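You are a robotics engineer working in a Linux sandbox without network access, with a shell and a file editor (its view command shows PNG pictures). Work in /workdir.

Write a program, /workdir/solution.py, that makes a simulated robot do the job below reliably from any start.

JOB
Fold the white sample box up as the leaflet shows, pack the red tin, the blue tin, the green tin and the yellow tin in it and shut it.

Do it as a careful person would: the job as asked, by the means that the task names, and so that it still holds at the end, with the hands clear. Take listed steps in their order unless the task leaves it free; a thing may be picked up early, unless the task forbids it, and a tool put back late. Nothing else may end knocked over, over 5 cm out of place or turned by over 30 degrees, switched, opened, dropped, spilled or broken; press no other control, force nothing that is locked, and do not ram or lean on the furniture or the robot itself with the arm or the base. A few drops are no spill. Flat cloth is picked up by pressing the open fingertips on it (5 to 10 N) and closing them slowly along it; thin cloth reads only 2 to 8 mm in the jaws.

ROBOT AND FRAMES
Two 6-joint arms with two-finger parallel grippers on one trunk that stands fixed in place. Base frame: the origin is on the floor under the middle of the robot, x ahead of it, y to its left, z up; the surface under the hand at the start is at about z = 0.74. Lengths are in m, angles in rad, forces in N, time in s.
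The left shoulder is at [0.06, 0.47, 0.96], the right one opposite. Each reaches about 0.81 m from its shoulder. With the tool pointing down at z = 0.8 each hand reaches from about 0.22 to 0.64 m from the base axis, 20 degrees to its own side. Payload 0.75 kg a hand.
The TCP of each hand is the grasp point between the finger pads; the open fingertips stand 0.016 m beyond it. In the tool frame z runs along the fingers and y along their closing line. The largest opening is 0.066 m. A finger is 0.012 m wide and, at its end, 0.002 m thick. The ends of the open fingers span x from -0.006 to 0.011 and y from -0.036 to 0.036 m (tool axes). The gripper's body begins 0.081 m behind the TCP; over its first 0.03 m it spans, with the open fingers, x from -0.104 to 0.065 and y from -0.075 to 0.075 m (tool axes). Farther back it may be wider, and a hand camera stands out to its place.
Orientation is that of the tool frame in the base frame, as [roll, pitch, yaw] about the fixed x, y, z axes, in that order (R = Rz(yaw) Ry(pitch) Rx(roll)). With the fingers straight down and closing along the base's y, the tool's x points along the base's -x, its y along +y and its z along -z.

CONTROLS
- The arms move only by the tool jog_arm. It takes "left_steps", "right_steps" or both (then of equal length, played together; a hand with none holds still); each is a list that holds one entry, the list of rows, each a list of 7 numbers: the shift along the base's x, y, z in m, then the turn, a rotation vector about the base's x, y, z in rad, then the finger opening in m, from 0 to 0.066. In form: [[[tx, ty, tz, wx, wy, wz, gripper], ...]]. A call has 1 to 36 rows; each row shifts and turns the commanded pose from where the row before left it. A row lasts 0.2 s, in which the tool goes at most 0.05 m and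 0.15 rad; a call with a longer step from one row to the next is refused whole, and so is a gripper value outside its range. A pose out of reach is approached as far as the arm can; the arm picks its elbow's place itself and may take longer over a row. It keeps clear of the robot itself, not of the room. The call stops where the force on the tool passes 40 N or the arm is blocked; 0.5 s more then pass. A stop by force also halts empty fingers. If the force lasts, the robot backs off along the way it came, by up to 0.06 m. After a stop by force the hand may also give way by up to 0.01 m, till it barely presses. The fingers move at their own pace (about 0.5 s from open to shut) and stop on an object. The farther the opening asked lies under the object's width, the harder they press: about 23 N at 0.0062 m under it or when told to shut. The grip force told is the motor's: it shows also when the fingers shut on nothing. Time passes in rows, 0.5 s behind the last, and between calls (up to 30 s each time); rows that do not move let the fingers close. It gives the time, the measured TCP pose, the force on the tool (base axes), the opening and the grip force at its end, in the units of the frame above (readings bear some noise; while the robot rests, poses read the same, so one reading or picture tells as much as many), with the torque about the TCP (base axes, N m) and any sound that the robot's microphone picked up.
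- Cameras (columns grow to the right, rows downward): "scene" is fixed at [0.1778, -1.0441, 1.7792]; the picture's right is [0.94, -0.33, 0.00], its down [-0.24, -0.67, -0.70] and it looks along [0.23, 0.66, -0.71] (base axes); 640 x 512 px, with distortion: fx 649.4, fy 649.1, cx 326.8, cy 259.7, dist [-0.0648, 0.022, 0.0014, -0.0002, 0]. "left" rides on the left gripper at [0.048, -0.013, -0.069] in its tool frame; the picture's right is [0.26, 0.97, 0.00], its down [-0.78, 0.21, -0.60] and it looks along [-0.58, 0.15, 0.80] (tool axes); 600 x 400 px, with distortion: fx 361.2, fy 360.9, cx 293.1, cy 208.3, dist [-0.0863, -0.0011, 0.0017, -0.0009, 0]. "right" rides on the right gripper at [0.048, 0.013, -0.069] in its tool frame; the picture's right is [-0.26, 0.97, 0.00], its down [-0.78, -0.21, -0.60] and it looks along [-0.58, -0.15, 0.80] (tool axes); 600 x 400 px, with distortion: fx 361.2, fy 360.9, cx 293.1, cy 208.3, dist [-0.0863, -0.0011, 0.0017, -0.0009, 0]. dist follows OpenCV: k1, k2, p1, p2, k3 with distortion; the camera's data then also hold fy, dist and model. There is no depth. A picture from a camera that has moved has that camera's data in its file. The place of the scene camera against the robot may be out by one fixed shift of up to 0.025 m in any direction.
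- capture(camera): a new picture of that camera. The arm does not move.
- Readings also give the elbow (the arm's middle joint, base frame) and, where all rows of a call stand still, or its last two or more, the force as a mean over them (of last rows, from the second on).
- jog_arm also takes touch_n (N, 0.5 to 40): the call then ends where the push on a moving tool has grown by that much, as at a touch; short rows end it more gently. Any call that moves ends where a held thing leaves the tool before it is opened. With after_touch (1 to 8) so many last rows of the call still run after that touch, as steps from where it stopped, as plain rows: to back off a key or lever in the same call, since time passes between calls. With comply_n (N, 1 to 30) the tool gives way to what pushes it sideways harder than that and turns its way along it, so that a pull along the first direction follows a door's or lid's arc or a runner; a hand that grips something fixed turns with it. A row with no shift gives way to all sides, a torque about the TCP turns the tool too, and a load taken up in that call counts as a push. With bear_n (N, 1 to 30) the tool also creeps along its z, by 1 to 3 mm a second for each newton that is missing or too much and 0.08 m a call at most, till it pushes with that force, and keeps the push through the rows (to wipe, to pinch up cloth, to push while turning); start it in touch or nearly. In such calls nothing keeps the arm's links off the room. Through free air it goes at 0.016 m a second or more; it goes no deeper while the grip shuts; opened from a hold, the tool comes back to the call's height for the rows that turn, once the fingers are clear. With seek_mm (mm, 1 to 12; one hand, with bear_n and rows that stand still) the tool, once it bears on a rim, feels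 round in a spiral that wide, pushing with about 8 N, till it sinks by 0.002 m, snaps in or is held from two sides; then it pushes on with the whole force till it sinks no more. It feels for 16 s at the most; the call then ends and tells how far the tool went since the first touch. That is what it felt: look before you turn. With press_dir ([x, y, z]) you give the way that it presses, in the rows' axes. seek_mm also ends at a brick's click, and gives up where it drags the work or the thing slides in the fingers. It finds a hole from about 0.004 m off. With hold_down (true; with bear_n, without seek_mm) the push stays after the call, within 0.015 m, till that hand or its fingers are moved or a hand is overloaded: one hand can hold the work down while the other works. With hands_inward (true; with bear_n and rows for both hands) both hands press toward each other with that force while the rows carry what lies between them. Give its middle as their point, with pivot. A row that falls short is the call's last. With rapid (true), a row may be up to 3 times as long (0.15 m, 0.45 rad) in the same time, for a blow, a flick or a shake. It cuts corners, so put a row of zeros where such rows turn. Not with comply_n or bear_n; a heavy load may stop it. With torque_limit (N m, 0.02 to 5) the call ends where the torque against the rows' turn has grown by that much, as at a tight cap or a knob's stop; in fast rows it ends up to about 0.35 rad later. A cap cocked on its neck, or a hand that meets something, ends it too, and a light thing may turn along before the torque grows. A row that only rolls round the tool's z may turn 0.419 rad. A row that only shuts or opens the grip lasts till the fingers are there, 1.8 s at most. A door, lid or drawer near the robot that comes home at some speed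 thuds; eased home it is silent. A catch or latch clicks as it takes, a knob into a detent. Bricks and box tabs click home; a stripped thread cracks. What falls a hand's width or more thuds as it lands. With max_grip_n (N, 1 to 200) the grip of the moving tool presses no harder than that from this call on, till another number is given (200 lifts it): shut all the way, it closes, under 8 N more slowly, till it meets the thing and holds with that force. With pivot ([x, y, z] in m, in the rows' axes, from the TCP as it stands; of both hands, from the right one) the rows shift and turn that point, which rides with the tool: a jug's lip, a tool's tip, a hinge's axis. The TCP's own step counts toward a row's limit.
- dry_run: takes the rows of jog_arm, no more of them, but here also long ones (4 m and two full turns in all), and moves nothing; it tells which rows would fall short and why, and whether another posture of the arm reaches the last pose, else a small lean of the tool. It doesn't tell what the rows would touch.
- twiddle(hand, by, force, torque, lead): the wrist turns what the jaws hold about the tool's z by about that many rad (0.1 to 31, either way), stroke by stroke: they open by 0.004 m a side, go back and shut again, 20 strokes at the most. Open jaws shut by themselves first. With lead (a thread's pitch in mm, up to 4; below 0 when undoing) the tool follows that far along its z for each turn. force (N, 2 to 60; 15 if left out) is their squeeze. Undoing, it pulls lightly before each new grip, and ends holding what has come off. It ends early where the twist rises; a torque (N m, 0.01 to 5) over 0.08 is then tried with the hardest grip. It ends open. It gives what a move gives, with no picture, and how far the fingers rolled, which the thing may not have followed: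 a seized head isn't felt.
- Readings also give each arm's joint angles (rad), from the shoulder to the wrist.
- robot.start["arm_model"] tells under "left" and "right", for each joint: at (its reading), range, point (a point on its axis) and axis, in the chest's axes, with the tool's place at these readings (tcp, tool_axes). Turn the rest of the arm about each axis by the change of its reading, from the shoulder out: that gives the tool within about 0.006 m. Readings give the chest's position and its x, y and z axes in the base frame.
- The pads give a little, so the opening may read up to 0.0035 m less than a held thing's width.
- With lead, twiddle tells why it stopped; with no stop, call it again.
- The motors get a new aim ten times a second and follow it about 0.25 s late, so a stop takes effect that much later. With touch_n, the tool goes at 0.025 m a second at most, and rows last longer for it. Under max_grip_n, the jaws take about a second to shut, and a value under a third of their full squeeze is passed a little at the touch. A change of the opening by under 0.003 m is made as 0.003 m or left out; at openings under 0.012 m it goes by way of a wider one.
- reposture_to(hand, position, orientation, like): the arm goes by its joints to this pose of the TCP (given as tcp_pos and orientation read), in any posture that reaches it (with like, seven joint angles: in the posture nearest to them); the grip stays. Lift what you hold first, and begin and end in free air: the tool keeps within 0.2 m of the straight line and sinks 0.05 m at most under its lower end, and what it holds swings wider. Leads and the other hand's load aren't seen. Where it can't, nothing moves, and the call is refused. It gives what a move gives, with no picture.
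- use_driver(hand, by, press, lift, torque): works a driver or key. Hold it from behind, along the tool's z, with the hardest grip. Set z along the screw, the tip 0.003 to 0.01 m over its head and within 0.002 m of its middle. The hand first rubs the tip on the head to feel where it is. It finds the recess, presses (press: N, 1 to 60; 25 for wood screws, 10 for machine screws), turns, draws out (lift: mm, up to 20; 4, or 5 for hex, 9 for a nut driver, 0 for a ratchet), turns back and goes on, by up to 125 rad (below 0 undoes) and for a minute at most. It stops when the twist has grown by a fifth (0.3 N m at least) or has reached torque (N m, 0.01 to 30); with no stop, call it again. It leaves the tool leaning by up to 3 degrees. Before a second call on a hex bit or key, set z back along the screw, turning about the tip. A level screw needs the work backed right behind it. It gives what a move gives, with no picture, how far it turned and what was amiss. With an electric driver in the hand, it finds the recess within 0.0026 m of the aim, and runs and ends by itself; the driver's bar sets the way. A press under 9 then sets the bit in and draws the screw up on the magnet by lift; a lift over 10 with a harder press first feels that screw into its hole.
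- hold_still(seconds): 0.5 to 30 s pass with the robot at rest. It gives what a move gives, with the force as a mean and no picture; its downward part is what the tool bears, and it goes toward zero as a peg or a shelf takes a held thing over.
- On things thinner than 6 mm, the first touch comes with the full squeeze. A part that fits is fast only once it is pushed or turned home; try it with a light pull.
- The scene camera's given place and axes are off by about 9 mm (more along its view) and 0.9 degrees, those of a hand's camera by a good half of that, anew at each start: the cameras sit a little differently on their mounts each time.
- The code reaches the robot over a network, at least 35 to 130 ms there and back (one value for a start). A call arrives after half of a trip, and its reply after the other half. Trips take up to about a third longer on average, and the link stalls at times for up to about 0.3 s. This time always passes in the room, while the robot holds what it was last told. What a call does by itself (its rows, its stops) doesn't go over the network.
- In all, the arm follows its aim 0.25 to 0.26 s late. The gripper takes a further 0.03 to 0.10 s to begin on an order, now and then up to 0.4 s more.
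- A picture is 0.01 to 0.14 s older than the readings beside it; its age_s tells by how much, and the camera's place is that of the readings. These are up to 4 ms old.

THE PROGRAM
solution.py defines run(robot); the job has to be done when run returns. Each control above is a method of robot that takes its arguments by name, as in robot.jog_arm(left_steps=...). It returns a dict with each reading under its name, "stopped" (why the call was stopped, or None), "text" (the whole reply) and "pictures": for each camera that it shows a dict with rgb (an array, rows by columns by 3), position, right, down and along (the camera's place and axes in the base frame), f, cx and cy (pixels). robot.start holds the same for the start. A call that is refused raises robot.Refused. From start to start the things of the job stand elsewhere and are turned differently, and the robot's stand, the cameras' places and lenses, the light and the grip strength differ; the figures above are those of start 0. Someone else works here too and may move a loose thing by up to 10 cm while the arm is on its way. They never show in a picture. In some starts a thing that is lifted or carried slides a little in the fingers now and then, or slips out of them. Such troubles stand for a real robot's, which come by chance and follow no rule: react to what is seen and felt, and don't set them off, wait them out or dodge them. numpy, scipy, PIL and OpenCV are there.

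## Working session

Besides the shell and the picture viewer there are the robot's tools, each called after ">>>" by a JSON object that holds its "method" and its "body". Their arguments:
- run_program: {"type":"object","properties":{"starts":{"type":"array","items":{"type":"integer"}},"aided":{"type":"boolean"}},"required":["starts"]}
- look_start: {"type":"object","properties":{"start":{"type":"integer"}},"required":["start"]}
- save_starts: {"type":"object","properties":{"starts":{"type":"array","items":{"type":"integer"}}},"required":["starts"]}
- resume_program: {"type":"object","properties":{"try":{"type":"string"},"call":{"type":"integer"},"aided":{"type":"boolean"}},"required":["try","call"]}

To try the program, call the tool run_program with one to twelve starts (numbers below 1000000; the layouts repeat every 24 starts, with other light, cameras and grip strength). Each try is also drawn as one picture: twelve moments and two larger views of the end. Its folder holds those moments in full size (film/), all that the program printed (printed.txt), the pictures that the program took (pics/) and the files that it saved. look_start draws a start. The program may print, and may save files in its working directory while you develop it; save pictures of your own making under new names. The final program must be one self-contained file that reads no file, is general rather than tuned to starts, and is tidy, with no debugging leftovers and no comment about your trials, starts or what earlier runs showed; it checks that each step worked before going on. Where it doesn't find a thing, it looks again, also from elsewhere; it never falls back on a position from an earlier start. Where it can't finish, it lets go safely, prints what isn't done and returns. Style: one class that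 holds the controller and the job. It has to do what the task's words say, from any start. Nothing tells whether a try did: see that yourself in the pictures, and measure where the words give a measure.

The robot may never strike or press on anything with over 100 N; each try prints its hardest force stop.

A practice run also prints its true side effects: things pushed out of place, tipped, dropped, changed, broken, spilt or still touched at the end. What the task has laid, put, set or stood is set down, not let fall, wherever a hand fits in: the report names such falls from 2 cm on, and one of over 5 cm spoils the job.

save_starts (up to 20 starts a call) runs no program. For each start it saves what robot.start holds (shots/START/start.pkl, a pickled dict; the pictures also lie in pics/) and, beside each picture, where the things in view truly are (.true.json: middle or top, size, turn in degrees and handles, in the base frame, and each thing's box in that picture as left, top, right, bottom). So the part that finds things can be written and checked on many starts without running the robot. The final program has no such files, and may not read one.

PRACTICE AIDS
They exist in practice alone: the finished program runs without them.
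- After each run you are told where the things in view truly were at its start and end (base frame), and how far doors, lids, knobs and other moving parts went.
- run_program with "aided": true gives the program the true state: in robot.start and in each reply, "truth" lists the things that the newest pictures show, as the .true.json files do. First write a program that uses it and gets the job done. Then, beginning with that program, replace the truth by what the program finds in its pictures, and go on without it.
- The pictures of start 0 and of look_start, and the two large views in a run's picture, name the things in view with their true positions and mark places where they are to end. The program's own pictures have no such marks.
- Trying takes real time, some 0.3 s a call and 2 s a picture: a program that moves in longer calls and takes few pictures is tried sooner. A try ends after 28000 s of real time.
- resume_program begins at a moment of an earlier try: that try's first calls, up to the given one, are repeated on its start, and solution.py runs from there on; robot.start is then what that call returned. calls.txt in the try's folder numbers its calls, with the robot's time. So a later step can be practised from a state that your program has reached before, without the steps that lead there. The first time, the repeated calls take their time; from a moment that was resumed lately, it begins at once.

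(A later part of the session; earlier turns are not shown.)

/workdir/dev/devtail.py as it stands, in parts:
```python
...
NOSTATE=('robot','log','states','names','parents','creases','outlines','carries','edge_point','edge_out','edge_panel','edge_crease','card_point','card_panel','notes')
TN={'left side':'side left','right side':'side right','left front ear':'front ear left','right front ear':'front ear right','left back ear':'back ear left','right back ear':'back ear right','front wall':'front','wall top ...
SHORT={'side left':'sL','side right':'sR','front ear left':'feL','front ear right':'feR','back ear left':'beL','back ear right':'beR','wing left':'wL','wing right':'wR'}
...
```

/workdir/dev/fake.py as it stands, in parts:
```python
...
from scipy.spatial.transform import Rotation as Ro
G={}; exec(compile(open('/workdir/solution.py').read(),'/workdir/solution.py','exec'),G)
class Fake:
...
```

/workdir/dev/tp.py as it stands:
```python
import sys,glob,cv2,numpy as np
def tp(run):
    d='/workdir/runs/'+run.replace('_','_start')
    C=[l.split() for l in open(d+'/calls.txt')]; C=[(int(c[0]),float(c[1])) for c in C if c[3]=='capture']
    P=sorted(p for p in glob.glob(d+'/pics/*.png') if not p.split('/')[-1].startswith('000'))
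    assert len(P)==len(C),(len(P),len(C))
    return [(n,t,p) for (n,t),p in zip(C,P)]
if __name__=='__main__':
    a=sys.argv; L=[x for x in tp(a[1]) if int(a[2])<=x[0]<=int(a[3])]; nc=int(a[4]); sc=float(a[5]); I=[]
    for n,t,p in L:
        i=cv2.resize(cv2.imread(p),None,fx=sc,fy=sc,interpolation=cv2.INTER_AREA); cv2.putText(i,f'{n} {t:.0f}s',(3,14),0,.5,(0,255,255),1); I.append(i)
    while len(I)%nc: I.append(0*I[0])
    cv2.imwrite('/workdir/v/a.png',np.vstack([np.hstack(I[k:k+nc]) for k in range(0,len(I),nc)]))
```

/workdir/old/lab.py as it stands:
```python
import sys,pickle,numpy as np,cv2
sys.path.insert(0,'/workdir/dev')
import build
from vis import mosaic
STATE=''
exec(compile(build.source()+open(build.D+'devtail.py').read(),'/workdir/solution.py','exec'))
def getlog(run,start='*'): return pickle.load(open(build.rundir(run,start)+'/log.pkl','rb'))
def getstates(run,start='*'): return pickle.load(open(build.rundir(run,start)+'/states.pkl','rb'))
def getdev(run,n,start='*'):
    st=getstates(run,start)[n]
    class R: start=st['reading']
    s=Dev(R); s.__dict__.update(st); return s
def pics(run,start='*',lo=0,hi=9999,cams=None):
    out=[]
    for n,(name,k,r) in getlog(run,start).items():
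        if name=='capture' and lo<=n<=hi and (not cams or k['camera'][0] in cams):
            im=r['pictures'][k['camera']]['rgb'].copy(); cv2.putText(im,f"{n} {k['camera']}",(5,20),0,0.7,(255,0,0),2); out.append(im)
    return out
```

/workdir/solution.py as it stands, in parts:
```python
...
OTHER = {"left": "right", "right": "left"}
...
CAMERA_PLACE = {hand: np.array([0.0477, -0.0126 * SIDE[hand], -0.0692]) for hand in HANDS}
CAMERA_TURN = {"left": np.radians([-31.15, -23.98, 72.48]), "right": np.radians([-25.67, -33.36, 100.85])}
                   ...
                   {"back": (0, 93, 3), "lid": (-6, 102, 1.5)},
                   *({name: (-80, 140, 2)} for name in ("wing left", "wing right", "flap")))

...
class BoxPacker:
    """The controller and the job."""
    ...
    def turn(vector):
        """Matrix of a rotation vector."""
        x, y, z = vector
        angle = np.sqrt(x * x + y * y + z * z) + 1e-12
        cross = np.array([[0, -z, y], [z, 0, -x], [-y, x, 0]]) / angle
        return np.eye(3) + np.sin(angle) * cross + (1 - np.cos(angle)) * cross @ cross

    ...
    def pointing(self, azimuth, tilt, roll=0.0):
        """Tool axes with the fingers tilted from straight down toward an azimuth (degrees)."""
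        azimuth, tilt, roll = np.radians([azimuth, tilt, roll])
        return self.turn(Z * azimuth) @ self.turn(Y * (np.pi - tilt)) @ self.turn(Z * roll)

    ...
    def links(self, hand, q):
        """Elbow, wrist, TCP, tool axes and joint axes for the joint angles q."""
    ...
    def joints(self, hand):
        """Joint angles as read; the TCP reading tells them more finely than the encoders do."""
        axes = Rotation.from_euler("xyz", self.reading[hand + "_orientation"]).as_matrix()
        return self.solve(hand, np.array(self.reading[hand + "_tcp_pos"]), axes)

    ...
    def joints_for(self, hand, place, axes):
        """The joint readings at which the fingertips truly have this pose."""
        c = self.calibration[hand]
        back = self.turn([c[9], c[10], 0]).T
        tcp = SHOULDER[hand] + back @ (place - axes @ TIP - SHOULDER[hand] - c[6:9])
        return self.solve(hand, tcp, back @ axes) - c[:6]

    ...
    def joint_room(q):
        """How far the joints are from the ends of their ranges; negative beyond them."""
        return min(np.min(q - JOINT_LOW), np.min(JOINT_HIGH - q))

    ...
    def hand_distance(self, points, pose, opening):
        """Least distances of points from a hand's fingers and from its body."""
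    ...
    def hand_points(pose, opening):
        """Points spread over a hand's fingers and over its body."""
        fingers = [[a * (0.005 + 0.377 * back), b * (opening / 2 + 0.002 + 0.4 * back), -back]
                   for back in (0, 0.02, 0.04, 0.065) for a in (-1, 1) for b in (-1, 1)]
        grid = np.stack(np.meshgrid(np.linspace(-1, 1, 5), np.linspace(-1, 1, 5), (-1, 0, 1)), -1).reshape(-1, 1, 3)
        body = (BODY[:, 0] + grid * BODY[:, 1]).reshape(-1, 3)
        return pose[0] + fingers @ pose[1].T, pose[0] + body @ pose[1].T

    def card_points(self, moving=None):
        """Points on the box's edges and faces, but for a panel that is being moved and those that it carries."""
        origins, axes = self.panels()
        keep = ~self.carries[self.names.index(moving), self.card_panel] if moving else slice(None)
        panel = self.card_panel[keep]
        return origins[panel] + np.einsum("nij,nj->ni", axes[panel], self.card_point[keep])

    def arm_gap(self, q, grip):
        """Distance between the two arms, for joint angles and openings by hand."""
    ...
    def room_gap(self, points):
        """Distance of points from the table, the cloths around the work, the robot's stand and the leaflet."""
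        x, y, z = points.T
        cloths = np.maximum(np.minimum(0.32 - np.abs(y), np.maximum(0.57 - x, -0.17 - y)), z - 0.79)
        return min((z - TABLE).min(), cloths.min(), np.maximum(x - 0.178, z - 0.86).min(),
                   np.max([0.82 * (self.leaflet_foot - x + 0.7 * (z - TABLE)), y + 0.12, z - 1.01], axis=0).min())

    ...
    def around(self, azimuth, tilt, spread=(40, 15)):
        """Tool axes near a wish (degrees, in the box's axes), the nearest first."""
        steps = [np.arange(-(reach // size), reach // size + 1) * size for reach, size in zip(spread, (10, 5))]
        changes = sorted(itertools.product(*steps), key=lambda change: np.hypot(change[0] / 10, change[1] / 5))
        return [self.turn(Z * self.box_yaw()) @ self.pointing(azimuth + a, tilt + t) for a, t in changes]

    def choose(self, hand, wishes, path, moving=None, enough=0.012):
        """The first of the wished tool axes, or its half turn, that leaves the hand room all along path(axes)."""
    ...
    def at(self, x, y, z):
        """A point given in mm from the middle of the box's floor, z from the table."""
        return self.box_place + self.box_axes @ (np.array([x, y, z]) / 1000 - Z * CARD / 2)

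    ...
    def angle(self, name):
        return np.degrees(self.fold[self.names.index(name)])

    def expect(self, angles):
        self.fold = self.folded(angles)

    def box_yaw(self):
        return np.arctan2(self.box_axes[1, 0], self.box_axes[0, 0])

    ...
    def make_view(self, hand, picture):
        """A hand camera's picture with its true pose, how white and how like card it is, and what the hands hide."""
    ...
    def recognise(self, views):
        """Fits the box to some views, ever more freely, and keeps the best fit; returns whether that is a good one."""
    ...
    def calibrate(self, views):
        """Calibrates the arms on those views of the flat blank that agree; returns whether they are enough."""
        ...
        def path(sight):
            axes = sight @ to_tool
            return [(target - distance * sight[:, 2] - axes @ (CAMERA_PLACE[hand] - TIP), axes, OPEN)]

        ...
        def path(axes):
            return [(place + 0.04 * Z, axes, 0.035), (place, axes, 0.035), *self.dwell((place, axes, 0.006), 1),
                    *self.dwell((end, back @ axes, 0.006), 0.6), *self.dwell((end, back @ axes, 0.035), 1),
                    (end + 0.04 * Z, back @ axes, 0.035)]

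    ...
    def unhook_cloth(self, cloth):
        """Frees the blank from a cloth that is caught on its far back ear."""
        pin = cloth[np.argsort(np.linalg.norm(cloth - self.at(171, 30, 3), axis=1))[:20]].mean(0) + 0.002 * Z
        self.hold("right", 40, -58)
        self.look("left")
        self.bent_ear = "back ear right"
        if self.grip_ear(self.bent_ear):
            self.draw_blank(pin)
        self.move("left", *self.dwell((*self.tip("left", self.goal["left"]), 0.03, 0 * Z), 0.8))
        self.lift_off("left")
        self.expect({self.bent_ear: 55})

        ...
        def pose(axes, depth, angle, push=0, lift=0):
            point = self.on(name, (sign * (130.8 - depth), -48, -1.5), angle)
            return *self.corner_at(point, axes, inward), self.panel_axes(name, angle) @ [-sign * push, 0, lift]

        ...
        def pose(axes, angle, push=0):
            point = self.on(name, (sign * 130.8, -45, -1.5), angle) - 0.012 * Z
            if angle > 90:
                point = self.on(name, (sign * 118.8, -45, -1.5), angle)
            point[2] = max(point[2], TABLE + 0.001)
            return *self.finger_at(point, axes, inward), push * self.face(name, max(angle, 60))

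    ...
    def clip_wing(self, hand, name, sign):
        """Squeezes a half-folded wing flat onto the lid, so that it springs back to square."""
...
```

View /workdir/runs/098_start145/pics/384_left.png

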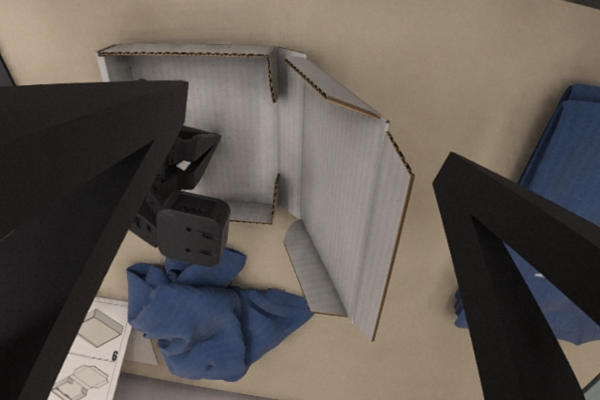

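```bash
cd /workdir && cat dev/r5.py | head -40; python3 - <<'E'
import sys; sys.path.insert(0,'/workdir/dev')
from tp import tp
print([(n,round(t),p.split('/')[-1][4]) for n,t,p in tp('098_145')])
E
sed -n 866,960p solution.py; sed -n 1020,1078p solution.py
```

```text
import sys,json; sys.path.insert(0,'/workdir/dev')
from lab import *
from tp import tp
def tview(s,p):
    j=json.load(open(p[:-4]+'.json')); h=p.split('_')[-1][:-4]
    A=np.column_stack([j['right'],j['down'],j['along']]); u,_,v=np.linalg.svd(A); A=u@v@s.turn(CAMERA_TURN[h]).T
    s.reading=dict(s.reading); s.reading[h+'_tcp_pos']=np.array(j['position'])-A@CAMERA_PLACE[h]; s.reading[h+'_orientation']=Rotation.from_matrix(A).as_euler('xyz')
    return s.make_view(h,dict(j,rgb=cv2.imread(p)[...,::-1].copy()))
if __name__=='__main__':
    P={n:p for n,t,p in tp('071_91')}
    s=devat(72,91,247); s.tr={}
    o=BoxPacker.refit
    def rf(s,v,t,f,tr=5):
        r=o(s,v,t,f,tr); print('   ',t,f,tr,int(r[1].sum()),r[0].sum(),rd([s.angle(k) for k in FRONT])); return r
    BoxPacker.refit=rf
    for ns,e in (((258,),None),((263,265),(2,20,8)),((271,273),(50,26,4)),((293,295),(51,55,55)),((312,314),(51,55,55)),((333,335),(89,82,97))):
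        s.touched=FRONT if e else ()
        if e: s.expect(s.front_at(e))
        r=s.recognise([tview(s,P[n]) for n in ns]); print(ns,r,rd(s.box_place*1000),rd(np.degrees(s.box_yaw()),1),rd([s.angle(k) for k in FRONT]))
[(6, 11, 'l'), (8, 18, 'l'), (10, 22, 'l'), (12, 27, 'l'), (15, 36, 'l'), (17, 39, 'l'), (19, 44, 'l'), (24, 66, 'r'), (26, 70, 'r'), (28, 76, 'r'), (30, 81, 'r'), (32, 84, 'r'), (34, 90, 'r'), (36, 106, 'r'), (39, 112, 'l'), (47, 142, 'l'), (49, 145, 'l'), (51, 150, 'l'), (53, 152, 'l'), (55, 159, 'l'), (57, 166, 'l'), (59, 173, 'l'), (61, 176, 'l'), (63, 180, 'l'), (65, 184, 'l'), (67, 190, 'l'), (69, 194, 'l'), (71, 198, 'l'), (73, 201, 'l'), (75, 206, 'l'), (80, 228, 'r'), (82, 231, 'r'), (84, 235, 'r'), (86, 239, 'r'), (88, 242, 'r'), (90, 246, 'r'), (92, 251, 'r'), (94, 257, 'r'), (96, 259, 'r'), (99, 278, 'l'), (104, 290, 'r'), (111, 329, 'r'), (113, 332, 'r'), (115, 345, 'r'), (122, 391, 'r'), (124, 397, 'r'), (128, 411, 'l'), (133, 425, 'r'), (138, 444, 'r'), (140, 450, 'r'), (146, 482, 'r'), (148, 488, 'r'), (150, 501, 'r'), (155, 526, 'r'), (157, 532, 'r'), (163, 566, 'r'), (165, 572, 'r'), (170, 593, 'r'), (175, 607, 'l'), (181, 638, 'l'), (183, 641, 'l'), (185, 649, 'l'), (191, 681, 'l'), (193, 684, 'l'), (198, 703, 'l'), (203, 716, 'r'), (210, 749, 'r'), (212, 752, 'r'), (214, 760, 'r'), (220, 792, 'r'), (222, 794, 'r'), (226, 809, 'l'), (231, 822, 'r'), (236, 846, 'r'), (238, 848, 'r'), (244, 888, 'r'), (246, 890, 'r'), (260, 942, 'r'), (262, 944, 'r'), (267, 969, 'r'), (272, 980, 'l'), (278, 1005, 'l'), (280, 1011, 'l'), (286, 1049, 'l'), (288, 1055, 'l'), (294, 1090, 'l'), (296, 1096, 'l'), (298, 1110, 'l'), (303, 1134, 'l'), (305, 1140, 'l'), (310, 1179, 'l'), (312, 1185, 'l'), (314, 1201, 'l'), (319, 1228, 'l'), (321, 1234, 'l'), (326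, 1261, 'r'), (328, 1263, 'r'), (333, 1279, 'l')]

    # ------------------------------------------------------------------ calibration

    def fit_mount(self, hand, views):
        """Finds the camera's place on the hand from the outline of the open fingers."""
        shade = np.max([view["rgb"].max(2) for view in views], axis=0).astype(np.float32)
        shade = cv2.GaussianBlur(shade / np.percentile(shade, 80), (0, 0), 0.7)
        points, along = [], []
        for side in (1, -1):
            y = views[0]["opening"] / 2 - 0.0002
            for start, way, lengths, sense in (([0.0087, y + 0.003, TIP[2]], [0.195, 0.454, -1], (0.002, 0.022), 1),
                                               ([-0.0008, y, TIP[2]], [-0.377, 0.107, -1], (0.002, 0.022), -1),
                                               ([-0.0008, y, TIP[2]], X, (0.002, 0.0075), 1)):
                for length in np.linspace(*lengths, 8):
                    points.append((start + length * np.array(way)) * [1, side, 1])
                    along.append(np.array(way) * [1, side, 1] * side * sense)
        points, along = np.array(points), np.array(along)
        lens = dict(views[0], pose=(CAMERA_PLACE[hand], self.turn(CAMERA_TURN[hand])))

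        def outline(shift):
            here = self.project(lens, points - shift)
            return here, self.unit(self.project(lens, points + 1e-5 * along - shift) - here)[..., ::-1] * [1, -1]

        shifts = np.array(list(itertools.product(np.arange(-0.021, 0.022, 0.0015), repeat=3)))
        here, across = outline(shifts[:, None])
        contrast = self.pick(shade, here + 7 * across).clip(0, 0.7) - self.pick(shade, here - 7 * across, 1)
        shift = shifts[contrast.sum(1).argmax()]
        for reach in (12, 7, 4):
            here, across = outline(shift)
            offsets = np.arange(-reach - 3, reach + 3, 0.25)
            profile = self.pick(shade, here[:, None] + offsets[:, None] * across[:, None], 1)
            found = here + offsets[12 + (profile[:, 16:-8] - profile[:, 8:-16]).argmax(1), None] * across
            shift = least_squares(lambda s: ((outline(s)[0] - found) * across).sum(1), shift,
                                  loss="soft_l1", f_scale=reach / 8, x_scale=0.001).x
        return shift

    def sight_blank(self, view, turn):
        """Finds the flat blank in a view, where it was or turned by up to so many degrees; notes its edges there."""
        view["pose"] = self.camera(view["hand"], view["q"])
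        yaws, upper = self.box_yaw() + np.radians(np.arange(-turn, turn, 3)), self.edge_point[:, 2] > 0
        for search in (False, True):
            if search and self.find_blank(view, yaws) < 0.1:
                break
            showing, agreeing = self.fit_box([view], "white", (20, 14, 9, 6, 4, 3, 2), 0.05, 0.02, chosen=upper)
            if agreeing.sum() > max(80, 0.72 * showing.sum()):
                points, _, found, across, good = self.match_edges(view, "white", 2, upper)
                view["marks"] = (points[good] - self.box_place) @ self.box_axes, found[good], across[good]
                return True
        return False

    def fit_arms(self, views, mounts):
        """Finds both arms' true geometry and the blank's pose; returns each view's share of edge points that fit."""
        size = len(ARM_SPREAD)
        centre = np.zeros((2, size))
        centre[:, 11:14] = mounts
        spread = ARM_SPREAD.copy()
        spread[11:14] = 0.0003
        levers = np.array([TIP - CAMERA_PLACE[hand] for hand in HANDS])

        def misses(values):
            arms, (x, y, yaw) = values[3:3 + 2 * size].reshape(2, size), values[:3]
            plays = values[3 + 2 * size:].reshape(-1, 6)
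            prior = arms - centre
            prior[:, 11:14] += np.cross(arms[:, 14:17], levers)
            parts = []
            for view, play in zip(views, plays):
                points, found, across = view["marks"]
                pose = self.camera(view["hand"], view["q"] + play, arms[HANDS.index(view["hand"])])
                pixels = self.project(dict(view, pose=pose), points @ self.turn(Z * yaw).T + [x, y, TABLE + CARD / 2])
                parts.append(((pixels - found) * across).sum(1) / 1.5)
            return parts + [(prior / spread).ravel(), (plays / np.repeat([0.001, 0.003], 3)).ravel()]

        guess = np.r_[self.box_place[:2], self.box_yaw(), centre.ravel(), np.zeros(6 * len(views))]
        values = least_squares(lambda v: np.concatenate(misses(v)), guess, x_scale=0.01, max_nfev=10, ftol=1e-4).x
        self.calibration = dict(zip(HANDS, values[3:3 + 2 * size].reshape(2, size)))
        self.box_place = np.array([*values[:2], TABLE + CARD / 2])
        self.box_axes = self.turn(Z * values[2])
        return [np.mean(np.abs(part) < 0.7) for part in misses(values)[:len(views)]]

    def calibrate(self, views):
        """Calibrates the arms on those views of the flat blank that agree; returns whether they are enough."""
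        mounts = [self.fit_mount(hand, [view for view in views if view["hand"] == hand]) for hand in HANDS]
        for hand, mount in zip(HANDS, mounts):
            if not self.calibration[hand].any():
                self.calibration[hand][11:14] = mount
        for _ in range(2):
            box, good = (self.box_place, self.box_axes), []
            for view in views:
                if self.sight_blank(view, 18):
                    good.append(view)
                self.box_place, self.box_axes = box
            while good and min(shares := self.fit_arms(good, mounts)) < 0.8:
                del good[int(np.argmin(shares))]
        return all(sum(view["hand"] == hand for view in good) > len(views) / 4 for hand in HANDS)

        raise Unfinished("the flat box was not found")

    def survey_poses(self, hand, count, seed):
        """Poses, as unlike one another as can be, from which the camera sees much of the blank."""
        random = np.random.default_rng(seed)
        card, poses = self.card_points(), []
        for _ in range(4000):
            azimuth, tilt, roll, distance = random.uniform([-90, -5, -180, 0.2], [90, 45, 180, 0.29])
            axes = self.pointing(azimuth - 50 * SIDE[hand], tilt, roll)
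            place = self.viewpoint(hand, self.at(0, random.uniform(-50, 110), 0), axes, distance)
            q = self.joints_for(hand, place, axes)
            if (self.joint_room(q) > 0.12 and place[2] > 0.83 and self.camera(hand, q)[1][2] @ [0, -0.18, 1] < -0.7
                    and self.free_gap(hand, q, OPEN, card) > 0.05):
                poses.append((place, axes, q))
            if len(poses) == 120:
                break
        chosen = poses[:1]
        while 0 < len(chosen) < count:
            chosen.append(max(poses, key=lambda a: min(np.linalg.norm((a[2] - b[2]) * [3, 2, 1, 1, 1, 0.5])
                                                       for b in chosen)))
        return sorted(chosen, key=lambda pose: pose[2][5])

    def survey(self, count):
        """Finds the blank and, from so many views of it by each camera, where the hands truly are."""
        for attempt in range(3):
            views = [self.look_for_blank()]
            for hand in HANDS:
                self.park(OTHER[hand])
                for place, axes, _ in self.survey_poses(hand, count + attempt, attempt):
                    self.travel(hand, place, axes)
                    views.append(self.snap(hand))
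            if self.calibrate(views):
                return
        raise Unfinished("the arms could not be calibrated on the flat box")

    def get_ready(self):
        for hand in HANDS:
            self.take_over(hand)
        self.clear()
        self.survey(6)

    def lay_out(self):
        """Finds the tins, and from them the leaflet beyond and a working place for the box beside them."""
        for colour in TINS:
            if colour not in self.tins:
                self.find_tin(colour)
        x, y = np.transpose(list(self.tins.values()))
        self.leaflet_foot = max(x.max(), np.median(x) + 0.117) + 0.075
        self.bench = np.array([BENCH[0], np.clip(y[np.argsort(np.abs(x - BENCH[0]))[:2]].max() + 0.24, BENCH[1], 0.03)])

    def bring_blank(self):
        """Brings the blank to its working place, where it lies flat on the bare table, and calibrates on it anew."""
        self.place_box("left", 0.009)
        self.free_blank()
        self.survey(9)

    # ------------------------------------------------------------------ handling the box

    @staticmethod
```

```bash
cd /workdir && cat > dev/r8.py <<'E'
import sys,json,pickle,importlib.util; sys.path.insert(0,'/workdir/dev')
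import numpy as np, cv2
from scipy.spatial.transform import Rotation
from tp import tp
def load(path='/workdir/solution.py'):
    sp=importlib.util.spec_from_file_location('sol',path); m=importlib.util.module_from_spec(sp); sp.loader.exec_module(m); return m
def fresh(m):
    import glob
    st=pickle.load(open(sorted(glob.glob('/workdir/shots/*/start.pkl'))[0],'rb'))
    class R:
        start=st
        class Refused(Exception): pass
    s=m.BoxPacker(R()); s.reading=dict(s.reading,left_grip_width=.066,right_grip_width=.066); return s
def tview(m,s,p):
    j=json.load(open(p[:-4]+'.json')); h=p.split('_')[-1][:-4]
    A=np.column_stack([j['right'],j['down'],j['along']]); u,_,v=np.linalg.svd(A); A=u@v@s.turn(m.CAMERA_TURN[h]).T
    s.reading=dict(s.reading); s.reading[h+'_tcp_pos']=np.array(j['position'])-A@m.CAMERA_PLACE[h]; s.reading[h+'_orientation']=Rotation.from_matrix(A).as_euler('xyz')
    return s.make_view(h,dict(j,rgb=cv2.imread(p)[...,::-1].copy()))
def put(m,s,h,place,axes):
    q=s.joints_for(h,place,axes); _,_,t,A,_=s.links(h,q)
    s.reading=dict(s.reading); s.reading[h+'_tcp_pos']=t; s.reading[h+'_orientation']=Rotation.from_matrix(A).as_euler('xyz'); s.goal[h]=q; s.aim[h]=q
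def holding(m,s,x=0,y=12):
    put(m,s,'left',np.array([.33,.38,1.02]),s.pointing(-20,10))
    place=s.at(x,y,2); ax=s.choose('right',s.around(80,40),lambda a:[(place+h*m.Z,a,0) for h in (.06,.006,.002,0)])
    put(m,s,'right',place,ax); s.grip['right']=0
def terms(m,s,hand,pose,card):
    place,axes,grip=pose[:3]; q=s.joints_for(hand,place,axes); o=m.OTHER[hand]
    return np.round([150*s.joint_room(q),1000*s.room_gap(s.hand_points((place,axes),grip)[1]),1000*s.hand_distance(card,(place,axes),grip)[1],1000*s.arm_gap({hand:q,o:s.joints(o)},{hand:grip,o:s.grip[o]})],1),np.round(q,2)
if __name__=='__main__':
    m=load(); s=fresh(m); P={n:p for n,t,p in tp('098_145')}
    s.box_place=np.array([.395,-.005,m.TABLE+m.CARD/2])
    V=[tview(m,s,P[n]) for n in P if 57<=n<=96]
    print(len(V),s.calibrate(V),s.box_place,{h:np.round(np.degrees(c[:6]),1) for h,c in s.calibration.items()})
    s.box_place=np.array([.408,-.008,m.TABLE+m.CARD/2]); s.box_axes=s.turn(m.Z*np.radians(4))
    s.expect(m.LOCKED|{'back ear left':86,'back ear right':85,'back':42,'lid':26,'wing left':72,'wing right':93})
    s.touched=('back','lid','wing left')
    print(s.recognise([tview(m,s,P[n]) for n in (319,321)]),s.box_place,np.degrees(s.box_yaw()),{k:round(s.angle(k)) for k in s.names})
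    pickle.dump((s.calibration,s.box_place,s.box_axes,s.fold),open('/workdir/v/c145.pkl','wb'))
    holding(m,s)
    def perform(hand,wishes,path,step=0,moving=None):
        card=s.card_points(moving)
        for ax in (wishes[0],wishes[0]*[-1,-1,1]):
            print('--')
            for p in path(ax): print(*terms(m,s,hand,p,card))
    s.perform=perform; s.clip_wing('left','wing left',-1)
E
time python3 dev/r8.py
```

```text
19 True [ 0.39916472 -0.00898971  0.7415    ] {'left': array([ 0.1,  0.5, -0.1, -0. ,  1.9, -0.6]), 'right': array([ 1.4,  0.6, -0.4, -4.3,  1.8,  0.8])}
True [ 0.40261739 -0.00974898  0.74189901] 4.465196934641708 {'floor': 0, 'side right': 91, 'side left': 89, 'front ear right': 90, 'front ear left': 90, 'back ear right': 85, 'back ear left': 86, 'front': 90, 'rim': 82, 'inner': 97, 'back': 43, 'lid': 24, 'wing right': 93, 'wing left': 71, 'flap': -5}
--
[  6.8  54.8 240.7 119.9] [-0.87 -0.1   2.35 -0.49  0.3  -2.94]
[ -5.   30.3 210.7 109.3] [-0.88  0.01  2.32 -0.62  0.22 -2.82]
[-19.1  36.7 207.3  98.1] [-0.9   0.03  2.28 -0.42  0.23 -3.13]
[ 51.   70.5 198.6  82.6] [-1.02  0.15  1.99  0.11  0.59  2.62]
[ 54.7  71.9 197.2  78.9] [-1.03  0.16  1.97  0.15  0.61  2.49]
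[ 58.3  73.2 195.8  74.7] [-1.04  0.18  1.95  0.18  0.64  2.38]
[ 61.8  74.3 194.6  70.1] [-1.04  0.19  1.93  0.2   0.66  2.29]
[ 64.9  75.3 193.6  65.5] [-1.04  0.2   1.92  0.21  0.68  2.21]
[ 67.1  76.  192.8  61.3] [-1.04  0.21  1.9   0.22  0.7   2.16]
[ 67.9  76.1 192.3  58.2] [-1.03  0.21  1.9   0.23  0.7   2.14]
[ 68.2  76.1 191.9  56. ] [-1.03  0.21  1.9   0.23  0.7   2.13]
[ 72.9  77.5 191.3  53.3] [-1.03  0.22  1.88  0.25  0.74  2.02]
[ 76.3  78.5 191.   61.7] [-1.04  0.22  1.87  0.26  0.76  1.95]
[ 76.3  78.5 191.   61.7] [-1.04  0.22  1.87  0.26  0.76  1.95]
[ 76.3  78.5 191.   61.7] [-1.04  0.22  1.87  0.26  0.76  1.95]
[ 76.3  78.5 191.   61.7] [-1.04  0.22  1.87  0.26  0.76  1.95]
[ 76.3  78.5 191.   61.7] [-1.04  0.22  1.87  0.26  0.76  1.95]
[ 76.3  78.5 191.   61.7] [-1.04  0.22  1.87  0.26  0.76  1.95]
[ 76.3  78.5 191.   61.7] [-1.04  0.22  1.87  0.26  0.76  1.95]
[ 76.3  78.5 191.   61.7] [-1.04  0.22  1.87  0.26  0.76  1.95]
[ 76.3  78.5 191.   61.7] [-1.04  0.22  1.87  0.26  0.76  1.95]
[ 76.3  78.5 191.   61.7] [-1.04  0.22  1.87  0.26  0.76  1.95]
[ 76.3  78.5 191.   61.7] [-1.04  0.22  1.87  0.26  0.76  1.95]
[ 76.3  78.5 191.   61.7] [-1.04  0.22  1.87  0.26  0.76  1.95]
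[ 76.3  78.5 191.   61.7] [-1.04  0.22  1.87  0.26  0.76  1.95]
[ 76.3  78.5 191.   61.7] [-1.04  0.22  1.87  0.26  0.76  1.95]
[ 76.3  78.5 191.   61.7] [-1.04  0.22  1.87  0.26  0.76  1.95]
[ 76.3  78.5 191.   61.7] [-1.04  0.22  1.87  0.26  0.76  1.95]
[ 76.3  78.5 191.   61.7] [-1.04  0.22  1.87  0.26  0.76  1.95]
[ 76.3  78.5 191.   61.7] [-1.04  0.22  1.87  0.26  0.76  1.95]
[ 76.3  78.5 191.   61.7] [-1.04  0.22  1.87  0.26  0.76  1.95]
[ 76.3  78.5 191.   61.7] [-1.04  0.22  1.87  0.26  0.76  1.95]
[ 76.3  78.5 191.   52.5] [-1.04  0.22  1.87  0.26  0.76  1.95]
[ 76.3  78.5 191.   52.5] [-1.04  0.22  1.87  0.26  0.76  1.95]
[ 76.3  78.5 191.   52.5] [-1.04  0.22  1.87  0.26  0.76  1.95]
[ 70.   76.8 192.6  59.8] [-1.04  0.21  1.9   0.24  0.72  2.08]
[ 57.9  72.8 195.2  72.2] [-1.02  0.18  1.95  0.17  0.64  2.39]
[ 39.1  69.4 198.3  79.8] [-1.    0.15  2.    0.06  0.58  2.74]
[  6.8  54.8 240.7 119.9] [-0.87 -0.1   2.35 -0.49  0.3  -2.94]
--
[  9.7  80.  240.7 119.9] [-0.86 -0.09  2.32 -0.47  0.31  0.19]
[ -2.   58.8 210.7 109.3] [-0.88  0.02  2.29 -0.58  0.24  0.3 ]
[  0.   62.7 207.3  98.1] [-0.89  0.04  2.25 -0.41  0.25  0.01]
[ 53.4  88.2 198.6  82.6] [-1.01  0.17  1.96  0.1   0.61 -0.51]
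[ 56.9  89.1 197.2  78.9] [-1.02  0.18  1.94  0.14  0.63 -0.63]
[ 60.4  89.9 195.9  74.7] [-1.02  0.19  1.92  0.17  0.65 -0.74]
[ 63.7  90.6 194.8  70.1] [-1.03  0.2   1.91  0.19  0.67 -0.83]
[ 66.6  91.1 193.9  65.5] [-1.02  0.21  1.89  0.2   0.69 -0.91]
[ 68.8  91.5 193.2  61.3] [-1.02  0.21  1.88  0.21  0.71 -0.96]
[ 69.6  91.5 192.7  58.2] [-1.02  0.22  1.88  0.22  0.71 -0.97]
[ 69.9  91.4 192.4  56. ] [-1.01  0.22  1.88  0.22  0.72 -0.98]
[ 74.3  92.2 191.9  53.3] [-1.02  0.23  1.86  0.24  0.75 -1.09]
[ 77.5  92.8 191.6  61.7] [-1.02  0.23  1.85  0.25  0.77 -1.17]
[ 77.5  92.8 191.6  61.7] [-1.02  0.23  1.85  0.25  0.77 -1.17]
[ 77.5  92.8 191.6  61.7] [-1.02  0.23  1.85  0.25  0.77 -1.17]
[ 77.5  92.8 191.6  61.7] [-1.02  0.23  1.85  0.25  0.77 -1.17]
[ 77.5  92.8 191.6  61.7] [-1.02  0.23  1.85  0.25  0.77 -1.17]
[ 77.5  92.8 191.6  61.7] [-1.02  0.23  1.85  0.25  0.77 -1.17]
[ 77.5  92.8 191.6  61.7] [-1.02  0.23  1.85  0.25  0.77 -1.17]
[ 77.5  92.8 191.6  61.7] [-1.02  0.23  1.85  0.25  0.77 -1.17]
[ 77.5  92.8 191.6  61.7] [-1.02  0.23  1.85  0.25  0.77 -1.17]
[ 77.5  92.8 191.6  61.7] [-1.02  0.23  1.85  0.25  0.77 -1.17]
[ 77.5  92.8 191.6  61.7] [-1.02  0.23  1.85  0.25  0.77 -1.17]
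[ 77.5  92.8 191.6  61.7] [-1.02  0.23  1.85  0.25  0.77 -1.17]
[ 77.5  92.8 191.6  61.7] [-1.02  0.23  1.85  0.25  0.77 -1.17]
[ 77.5  92.8 191.6  61.7] [-1.02  0.23  1.85  0.25  0.77 -1.17]
[ 77.5  92.8 191.6  61.7] [-1.02  0.23  1.85  0.25  0.77 -1.17]
[ 77.5  92.8 191.6  61.7] [-1.02  0.23  1.85  0.25  0.77 -1.17]
[ 77.5  92.8 191.6  61.7] [-1.02  0.23  1.85  0.25  0.77 -1.17]
[ 77.5  92.8 191.6  61.7] [-1.02  0.23  1.85  0.25  0.77 -1.17]
[ 77.5  92.8 191.6  61.7] [-1.02  0.23  1.85  0.25  0.77 -1.17]
[ 77.5  92.8 191.6  61.7] [-1.02  0.23  1.85  0.25  0.77 -1.17]
[ 77.5  92.8 191.6  52.5] [-1.02  0.23  1.85  0.25  0.77 -1.17]
[ 77.5  92.8 191.6  52.5] [-1.02  0.23  1.85  0.25  0.77 -1.17]
[ 77.5  92.8 191.6  52.5] [-1.02  0.23  1.85  0.25  0.77 -1.17]
[ 71.5  91.9 193.1  59.8] [-1.03  0.22  1.88  0.23  0.73 -1.03]
[ 60.   89.5 195.4  72.2] [-1.01  0.19  1.92  0.16  0.65 -0.73]
[ 51.6  87.4 198.3  79.8] [-0.99  0.16  1.97  0.06  0.59 -0.39]
[  9.7  80.  240.7 119.9] [-0.86 -0.09  2.32 -0.47  0.31  0.19]
real	0m22.471s
user	0m23.332s
sys	0m0.507s
```

```bash
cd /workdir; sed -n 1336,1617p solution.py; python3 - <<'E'
import glob,json
R={}
for d in glob.glob('/workdir/shots/*'):
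    n=int(d.split('/')[-1])
    for f in glob.glob(d+'/**/*scene*.true.json',recursive=True):
        j=json.load(open(f)); T=j if isinstance(j,list) else j.get('things',j)
        o={t['name']:t for t in T}
        R.setdefault(n%24,[]).append([ (o[k].get('middle') or o[k].get('top'))[:2] for k in o if k in('white sample box','white sample box inside','green cloth','tin carrier')])
for k in sorted(R): print(k,R[k][0])
E
```

```text
    # ------------------------------------------------------------------ sides and ears

    def side_wishes(self, hand, sign, tilt=30):
        lean = self.turn(self.box_axes[:, 1] * np.radians(6 * sign))
        return [lean @ axes for axes in self.around(-90 * SIDE[hand], tilt, (0, 10))]

    def pry_side(self, hand, name, sign):
        """Eases a flat side's edge off the table with a fingertip, then takes it lower and lifts it slowly."""
        inward = -sign * self.box_axes[:, 0]
        self.effort[hand] = min(self.effort[hand], 1.15)

        def pose(axes, depth, angle, push=0, lift=0):
            point = self.on(name, (sign * (130.8 - depth), -48, -1.5), angle)
            return *self.corner_at(point, axes, inward), self.panel_axes(name, angle) @ [-sign * push, 0, lift]

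        def stages(axes, first, last, count):
            return [pose(axes, *stage) for stage in np.linspace(first, last, count)]

        def path(axes):
            first, last = pose(axes, -6, 0), pose(axes, 0, 35)
            take = [*self.dwell(first, 0.6), *self.dwell(pose(axes, -5, 0, 0, -4), 0.6),
                    *self.dwell(pose(axes, 1, 0, 11, -3), 1.2)]
            return [self.shifted(first, 0.02 * Z), *take, *self.dwell(pose(axes, 1, 7, 10, 3.5), 1.2),
                    *stages(axes, (1, 6, 8, 1), (-5, 5, 0, 0), 8), *take, *self.dwell(pose(axes, 1, 8, 11, 4), 0.8),
                    *stages(axes, (1, 16, 11, 5.5), (1, 46, 11, 8), 60), *self.dwell(pose(axes, 1, 46, 11, 8), 2),
                    last, self.shifted(last, 0.008 * Z - 0.025 * inward)]

        self.perform(hand, self.side_wishes(hand, sign, 40), path, 0.003)
        self.expect({name: 22})

    def sweep_side(self, hand, name, sign):
        """Sweeps a side that is off the table past upright with the inside of a finger."""
        inward, now = -sign * self.box_axes[:, 0], self.angle(name)

        def pose(axes, angle, push=0):
            point = self.on(name, (sign * 130.8, -45, -1.5), angle) - 0.012 * Z
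            if angle > 90:
                point = self.on(name, (sign * 118.8, -45, -1.5), angle)
            point[2] = max(point[2], TABLE + 0.001)
            return *self.finger_at(point, axes, inward), push * self.face(name, max(angle, 60))

        def path(axes):
            first = pose(axes, now)
            return [self.shifted(first, 0.03 * Z - 0.009 * inward),
                    *self.dwell(self.shifted(first, -0.009 * inward), 0.6), first,
                    *(pose(axes, angle, 5) for angle in np.linspace(now, 125, 10)), *self.dwell(pose(axes, 125, 5), 1),
                    pose(axes, 90), pose(axes, 50), self.shifted(pose(axes, 50), 0.035 * Z)]

        self.perform(hand, self.side_wishes(hand, sign), path, 0.005)
        self.expect({name: 65})

    def crease_side(self, hand, name, sign):
        """Presses a side nearly flat onto the floor, so that it springs back to upright."""
        inward, now = -sign * self.box_axes[:, 0], self.angle(name)

        def pose(axes, angle, push=0, off=0):
            point = self.on(name, (sign * 121, -45, -1.5), angle) - off * inward
            return *self.corner_at(point, axes, inward, 0.02 + off), push * self.face(name, angle)

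        def path(axes):
            first, last = pose(axes, now, 0, 0.012), pose(axes, 85, 0, 0.008)
            return [self.shifted(first, 0.03 * Z), first, pose(axes, max(now, 90), 2),
                    pose(axes, 120, 4), *(pose(axes, *stage) for stage in np.linspace((135, 5), (160, 12), 25)),
                    *self.dwell(pose(axes, 160, 12), 5), pose(axes, 135), pose(axes, 100), pose(axes, 85), last,
                    self.shifted(last, 0.03 * Z)]

        ears = name.replace("side", "front ear"), name.replace("side", "back ear")
        self.touched += ears
        self.perform(hand, self.side_wishes(hand, sign), path, 0.005)
        self.expect({name: 90} | dict.fromkeys(ears, -40))

    def lift_side(self, which):
        name = "side " + which
        self.achieve(f"the {which} side does not come off the table", "right", (0, -35), (name,),
                     lambda: self.pry_side if self.angle(name) < 11 else None, name, -SIDE[which],
                     tries=8, effort=1.0 if which == "left" else 0.75)

    def fold_side(self, which):
        """Folds a side upright; an ear that was bent in before would jam on the floor, and is turned out first."""
        name, ear = "side " + which, "back ear " + which

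        def plan():
            return self.sweep_side if self.angle(name) < 50 else self.crease_side if self.angle(name) < 84 else None

        if ear == self.bent_ear:
            self.achieve(f"the {which} side is not raised", "right", (0, -3), (name,),
                         lambda: self.sweep_side if self.angle(name) < 40 else None, name, -SIDE[which])
            self.achieve(f"the {which} back ear is in the side's way", "left", (30, -58), (ear, name),
                         lambda: self.turn_ear if self.angle(ear) > 11 else None, ear, name, -45, -10, tries=4)
        self.achieve(f"the {which} side is not upright", "right", (0, -3), (name,), plan, name, -SIDE[which])

    def turn_ear(self, hand, name, side, bent=148, rest=85):
        """Pinches an ear from above and turns it to the angle bent, from which it springs back to the angle rest."""
        x, y = np.sign(self.outlines[self.names.index(name)].mean(0))
        first, stand = max(self.angle(name), -10), min(self.angle(side) + 6, 90)

        def pose(axes, ear, wall, opening=0.001):
            return (self.on(name, (x * 119, y * 105, 0), {name: ear, side: wall}),
                    axes @ self.turn(-Z * np.radians(x * y * max(ear, min(bent, -10)))), opening)

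        def path(axes):
            start, end = pose(axes, self.angle(name), self.angle(side), 0.04), pose(axes, rest, stand, 0.03)
            return [self.shifted(start, 0.03 * Z), *self.dwell(start, 0.4),
                    *self.dwell(pose(axes, first, self.angle(side)), 0.8),
                    *(pose(axes, ear, 84) for ear in np.linspace(first, bent, 9)[1:]),
                    *self.dwell(pose(axes, bent, 84), 4),
                    *(pose(axes, *angles) for angles in np.linspace((bent, 84), (rest, stand), 4)[1:]),
                    *self.dwell(end, 0.8), self.shifted(end, 0.03 * Z)]

        away = self.unit((self.on(name, (x * 119, y * 78, 0)) - SHOULDER[hand]) * [1, 1, 0])
        wishes = [self.tool_axes(lean * away - Z, self.box_axes[:, 0]) for lean in (0, 0.05, 0.1, 0.15)]
        self.perform(hand, wishes, path)
        self.expect({name: rest})

    def fold_ear(self, end, which):
        name, side = f"{end} ear {which}", "side " + which
        hand, spot = ("right", (30, 62)) if end == "front" else ("left", (30, -58))
        self.achieve(f"the {which} {end} ear is not folded in", hand, spot, (name, side),
                     lambda: self.turn_ear if self.angle(name) < 74 else None, name, side, tries=4)

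    # ------------------------------------------------------------------ the double front wall

    @staticmethod
    def front_at(angles):
        return dict(zip(FRONT, angles))

    def front_rolled(self):
        return self.angle("front") > 78 and sum(self.angle(name) for name in FRONT) > 150

    def pry_front(self, hand):
        """Lifts the inner wall's edge off the table by the grip of a fingertip's corner."""
        inward = self.box_axes[:, 1]

        def pose(axes, depth, angle, push=0, lift=0):
            angles = self.front_at((0, 0.55 * angle, 0.45 * angle))
            return (*self.corner_at(self.on("inner", (0, depth - 163, -1.5), angles), axes, inward),
                    self.panel_axes("inner", angles) @ [0, push, lift])

        def path(axes):
            first, last = pose(axes, -6, 0), pose(axes, 1, 70)
            return [self.shifted(first, 0.03 * Z), *self.dwell(first, 0.6), pose(axes, -4, 0, 0, -3),
                    *self.dwell(pose(axes, 1, 0, 10, -4), 1.2), *self.dwell(pose(axes, 1, 8, 10, 4), 0.8),
                    *(pose(axes, 1, angle, 10, 5) for angle in (20, 35, 50)),
                    *self.dwell(pose(axes, 1, 70, 10, 5), 2.4), last, self.shifted(last, -0.025 * inward)]

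        lean = self.turn(self.box_axes[:, 0] * np.radians(8))
        self.perform(hand, [lean @ axes for axes in self.around(0, 5, (0, 10))], path, 0.003)
        self.expect(self.front_at((2, 20, 8)))

    def raise_front(self, hand):
        """Gets a fingertip under the lifted edge, pushes the front wall up and bends it over at its rim."""
        inward = self.box_axes[:, 1]
        under = self.on("inner", (0, -149.5, -1.5)) * [1, 1, 0] + (TABLE + 0.003) * Z

        def pose(axes, angles, push, y=-140):
            angles = self.front_at(angles)
            return (*self.finger_at(self.on("inner", (0, y, -1.5), angles), axes, inward, 0.036),
                    push * self.face("inner", angles))

        def path(axes):
            first, last = self.finger_at(under, axes, inward, 0.036), pose(axes, (44, 35, 5), 0)
            return [self.shifted(first, 0.04 * Z - 0.02 * inward),
                    *self.dwell(self.shifted(first, -0.02 * inward), 0.6), first,
                    pose(axes, (20, 25, 10), 2.5, -147.5), pose(axes, (45, 30, 12), 2.5, -143),
                    pose(axes, (70, 30, 12), 2.5), *self.dwell(pose(axes, (88, 32, 10), 3), 1.6),
                    pose(axes, (90, 55, 10), 6), *self.dwell(pose(axes, (90, 80, 10), 7), 3),
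                    pose(axes, (88, 55, 8), 0), pose(axes, (70, 42, 6), 0), last,
                    self.shifted(last, 0.05 * Z - 0.02 * inward)]

        self.perform(hand, [self.box_axes @ self.pointing(90, 40, 90)], path, 0.005)
        self.expect(self.front_at((50, 45, 6)))

    def roll_front(self, hand):
        """Rolls the inner wall over the ears with one finger while the other one backs the front wall.

        Where the rim's inner crease gives way before its outer one, the fingers keep closer to the wall.
        """
        across, inward, _ = self.box_axes.T
        front, rim, inner = now = [self.angle(name) for name in FRONT]
        close = inner > rim + 22

        def between(axes, near, far):
            closing = self.unit(far - near)
            return ((near + far) / 2, self.tool_axes(np.cross(closing, across), closing * (axes[:, 1] @ inward)),
                    np.linalg.norm(far - near))

        def on_inner(angles, off=0):
            y = np.interp(sum(angles), [180, 250], [-145.5, -152.5]) if close else -152.5
            return self.on("inner", (0, y, -1.5 - off), self.front_at(angles))

        def behind(axes, angles, off=0):
            return between(axes, on_inner(angles, off) - 0.04 * self.unit(inward + Z), on_inner(angles, off))

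        def gaping(axes, angle, off):
            near = self.on("front", (0, -104, -1.5 - off), angle)
            return between(axes, near, near + 0.06 * self.unit(inward + 0.84 * Z))

        def astride(axes, angles, height, off):
            push = self.unit(self.face("inner", self.front_at(angles)) * [1, sum(angles) < 180, 1])
            return (*between(axes, self.on("front", (0, -81.5 - height, -1.5 - off), angles[0]), on_inner(angles)),
                    push * np.interp(sum(angles), [140, 180, 220, 260], [3, 5, 4, 0]))

        def approach(axes):
            if rim + inner > 90:
                first = gaping(axes, min(front, 50), 8)
                return [self.shifted(first, -0.04 * first[1][:, 2]), first, gaping(axes, 70, 2), gaping(axes, 86, 1)]
            first = behind(axes, now, 14)
            stages = [now] if close else [(max(front, wall), rim + 10, inner) for wall in (55, 72)]
            return [self.shifted(first, 0.03 * Z), first, *(behind(axes, angles) for angles in stages)]

        def path(axes):
            return [*approach(axes),
                    *(astride(axes, angles, height, off) for *angles, height, off in (CLOSE_ROLL if close else ROLL)
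                      if sum(angles[1:]) > min(rim + inner - 5, 100)),
                    *(self.over_front(axes, height, min(opening, 19) if close else opening, push)
                      for height, opening, push in ROLL_END)]

        return self.perform(hand, self.around(0, 0, (0, 0)), path, 0.004, "front")

    def over_front(self, axes, height, opening, push):
        """The pose with the fingers straight down on both sides of the front wall, the outer one against it."""
        return (self.at(0, opening / 2 - 83.5, height), self.tool_axes(self.box_axes @ [0, -0.04, -1], axes[:, 1]),
                opening / 1000, -push * Z)

    def rocking(self, axes, height, force):
        """Poses that pinch the front wall and rock along it, so that the card can slip between the fingers."""
        place, axes = self.over_front(axes, height, 10, 0)[:2]
        return [(place, self.turn(angle * self.box_axes[:, 1]) @ axes, 0, force)
                for angle in (0, 0, 0, 0.12, 0.12, -0.12, -0.12, 0, 0)]

    def squeeze_front(self, hand, axes, height):
        """Squeezes the rolled wall together, with a new grip lower down while it sticks; returns its width in mm."""
        self.work(hand, self.dwell(self.rocking(axes, height, 0 * Z)[0], 2.4))
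        for pull in (2, 4, 6, 8, None):
            width = 1000 * self.reading[hand + "_grip_width"]
            if width < 9.5 or pull is None:
                return width
            self.work(hand, [*self.dwell(self.over_front(axes, 4, width + 5, 3), 1.2),
                             *self.dwell(self.rocking(axes, 5, Z)[0], 1),
                             *2 * self.rocking(axes, 5, pull * (0.5 * Z - self.box_axes[:, 1]))])

    def seat_front(self, hand, axes):
        """Pushes the squeezed wall down with a light grip until its tabs click, then slides the fingers up again."""
        try:
            self.move(hand, self.rocking(axes, 7, -4 * Z)[0], rest=2, max_grip_n=5)
            for push in (8, 11, 14):
                if self.clicks < 2 and self.tip(hand)[0][2] > TABLE + 0.0035:
                    self.move(hand, *self.rocking(axes, 3, -push * Z))
            self.press(hand, 0 * Z)
        finally:
            self.move(hand, *self.dwell(self.over_front(axes, 7, 15, 0), 0.8), self.over_front(axes, 17, 15, 0),
                      max_grip_n=200)

    def lock_front(self, hand):
        """Rolls the wall, squeezes it together and seats its tabs in the floor."""
        if not self.front_rolled():
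            axes = self.roll_front(hand)
        else:
            axes = self.perform(hand, self.around(0, 0, (0, 0)), lambda axes: [
                self.shifted(self.over_front(axes, height, 50, 0), -0.006 * self.box_axes[:, 1]) for height in (60, 7)])
        for height in (7, 15, 15, 15, 15):
            width = self.squeeze_front(hand, axes, height)
            self.expect(LOCKED if 5.5 < width < 9.5 else self.front_at((51, 55, 55)))
            if width > 5.5:
                self.seat_front(hand, axes)
            if self.clicks > 1 or not self.front_rolled():
                break
        self.move(hand, *self.dwell(self.over_front(axes, 10, 15, 0), 0.6 * (width <= 5.5)),
                  *self.dwell((*self.over_front(axes, 16, 10, 0)[:2], 0.03), 0.6))
        self.lift_off(hand)

    def fold_front(self):
        def plan():
            if self.clicks > 1 and self.front_rolled():
                return None
            if self.angle("front") > 30:
                return self.lock_front
            return self.pry_front if self.on("inner", (0, -163, -1.5))[2] < TABLE + 0.009 else self.raise_front

        self.clicks = 0
        self.achieve("the front wall is not locked", "right", (0, 50), FRONT, plan, tries=9)
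        self.expect(LOCKED)Traceback (most recent call last):
  File "<stdin>", line 8, in <module>
TypeError: 'NoneType' object is not subscriptable
```

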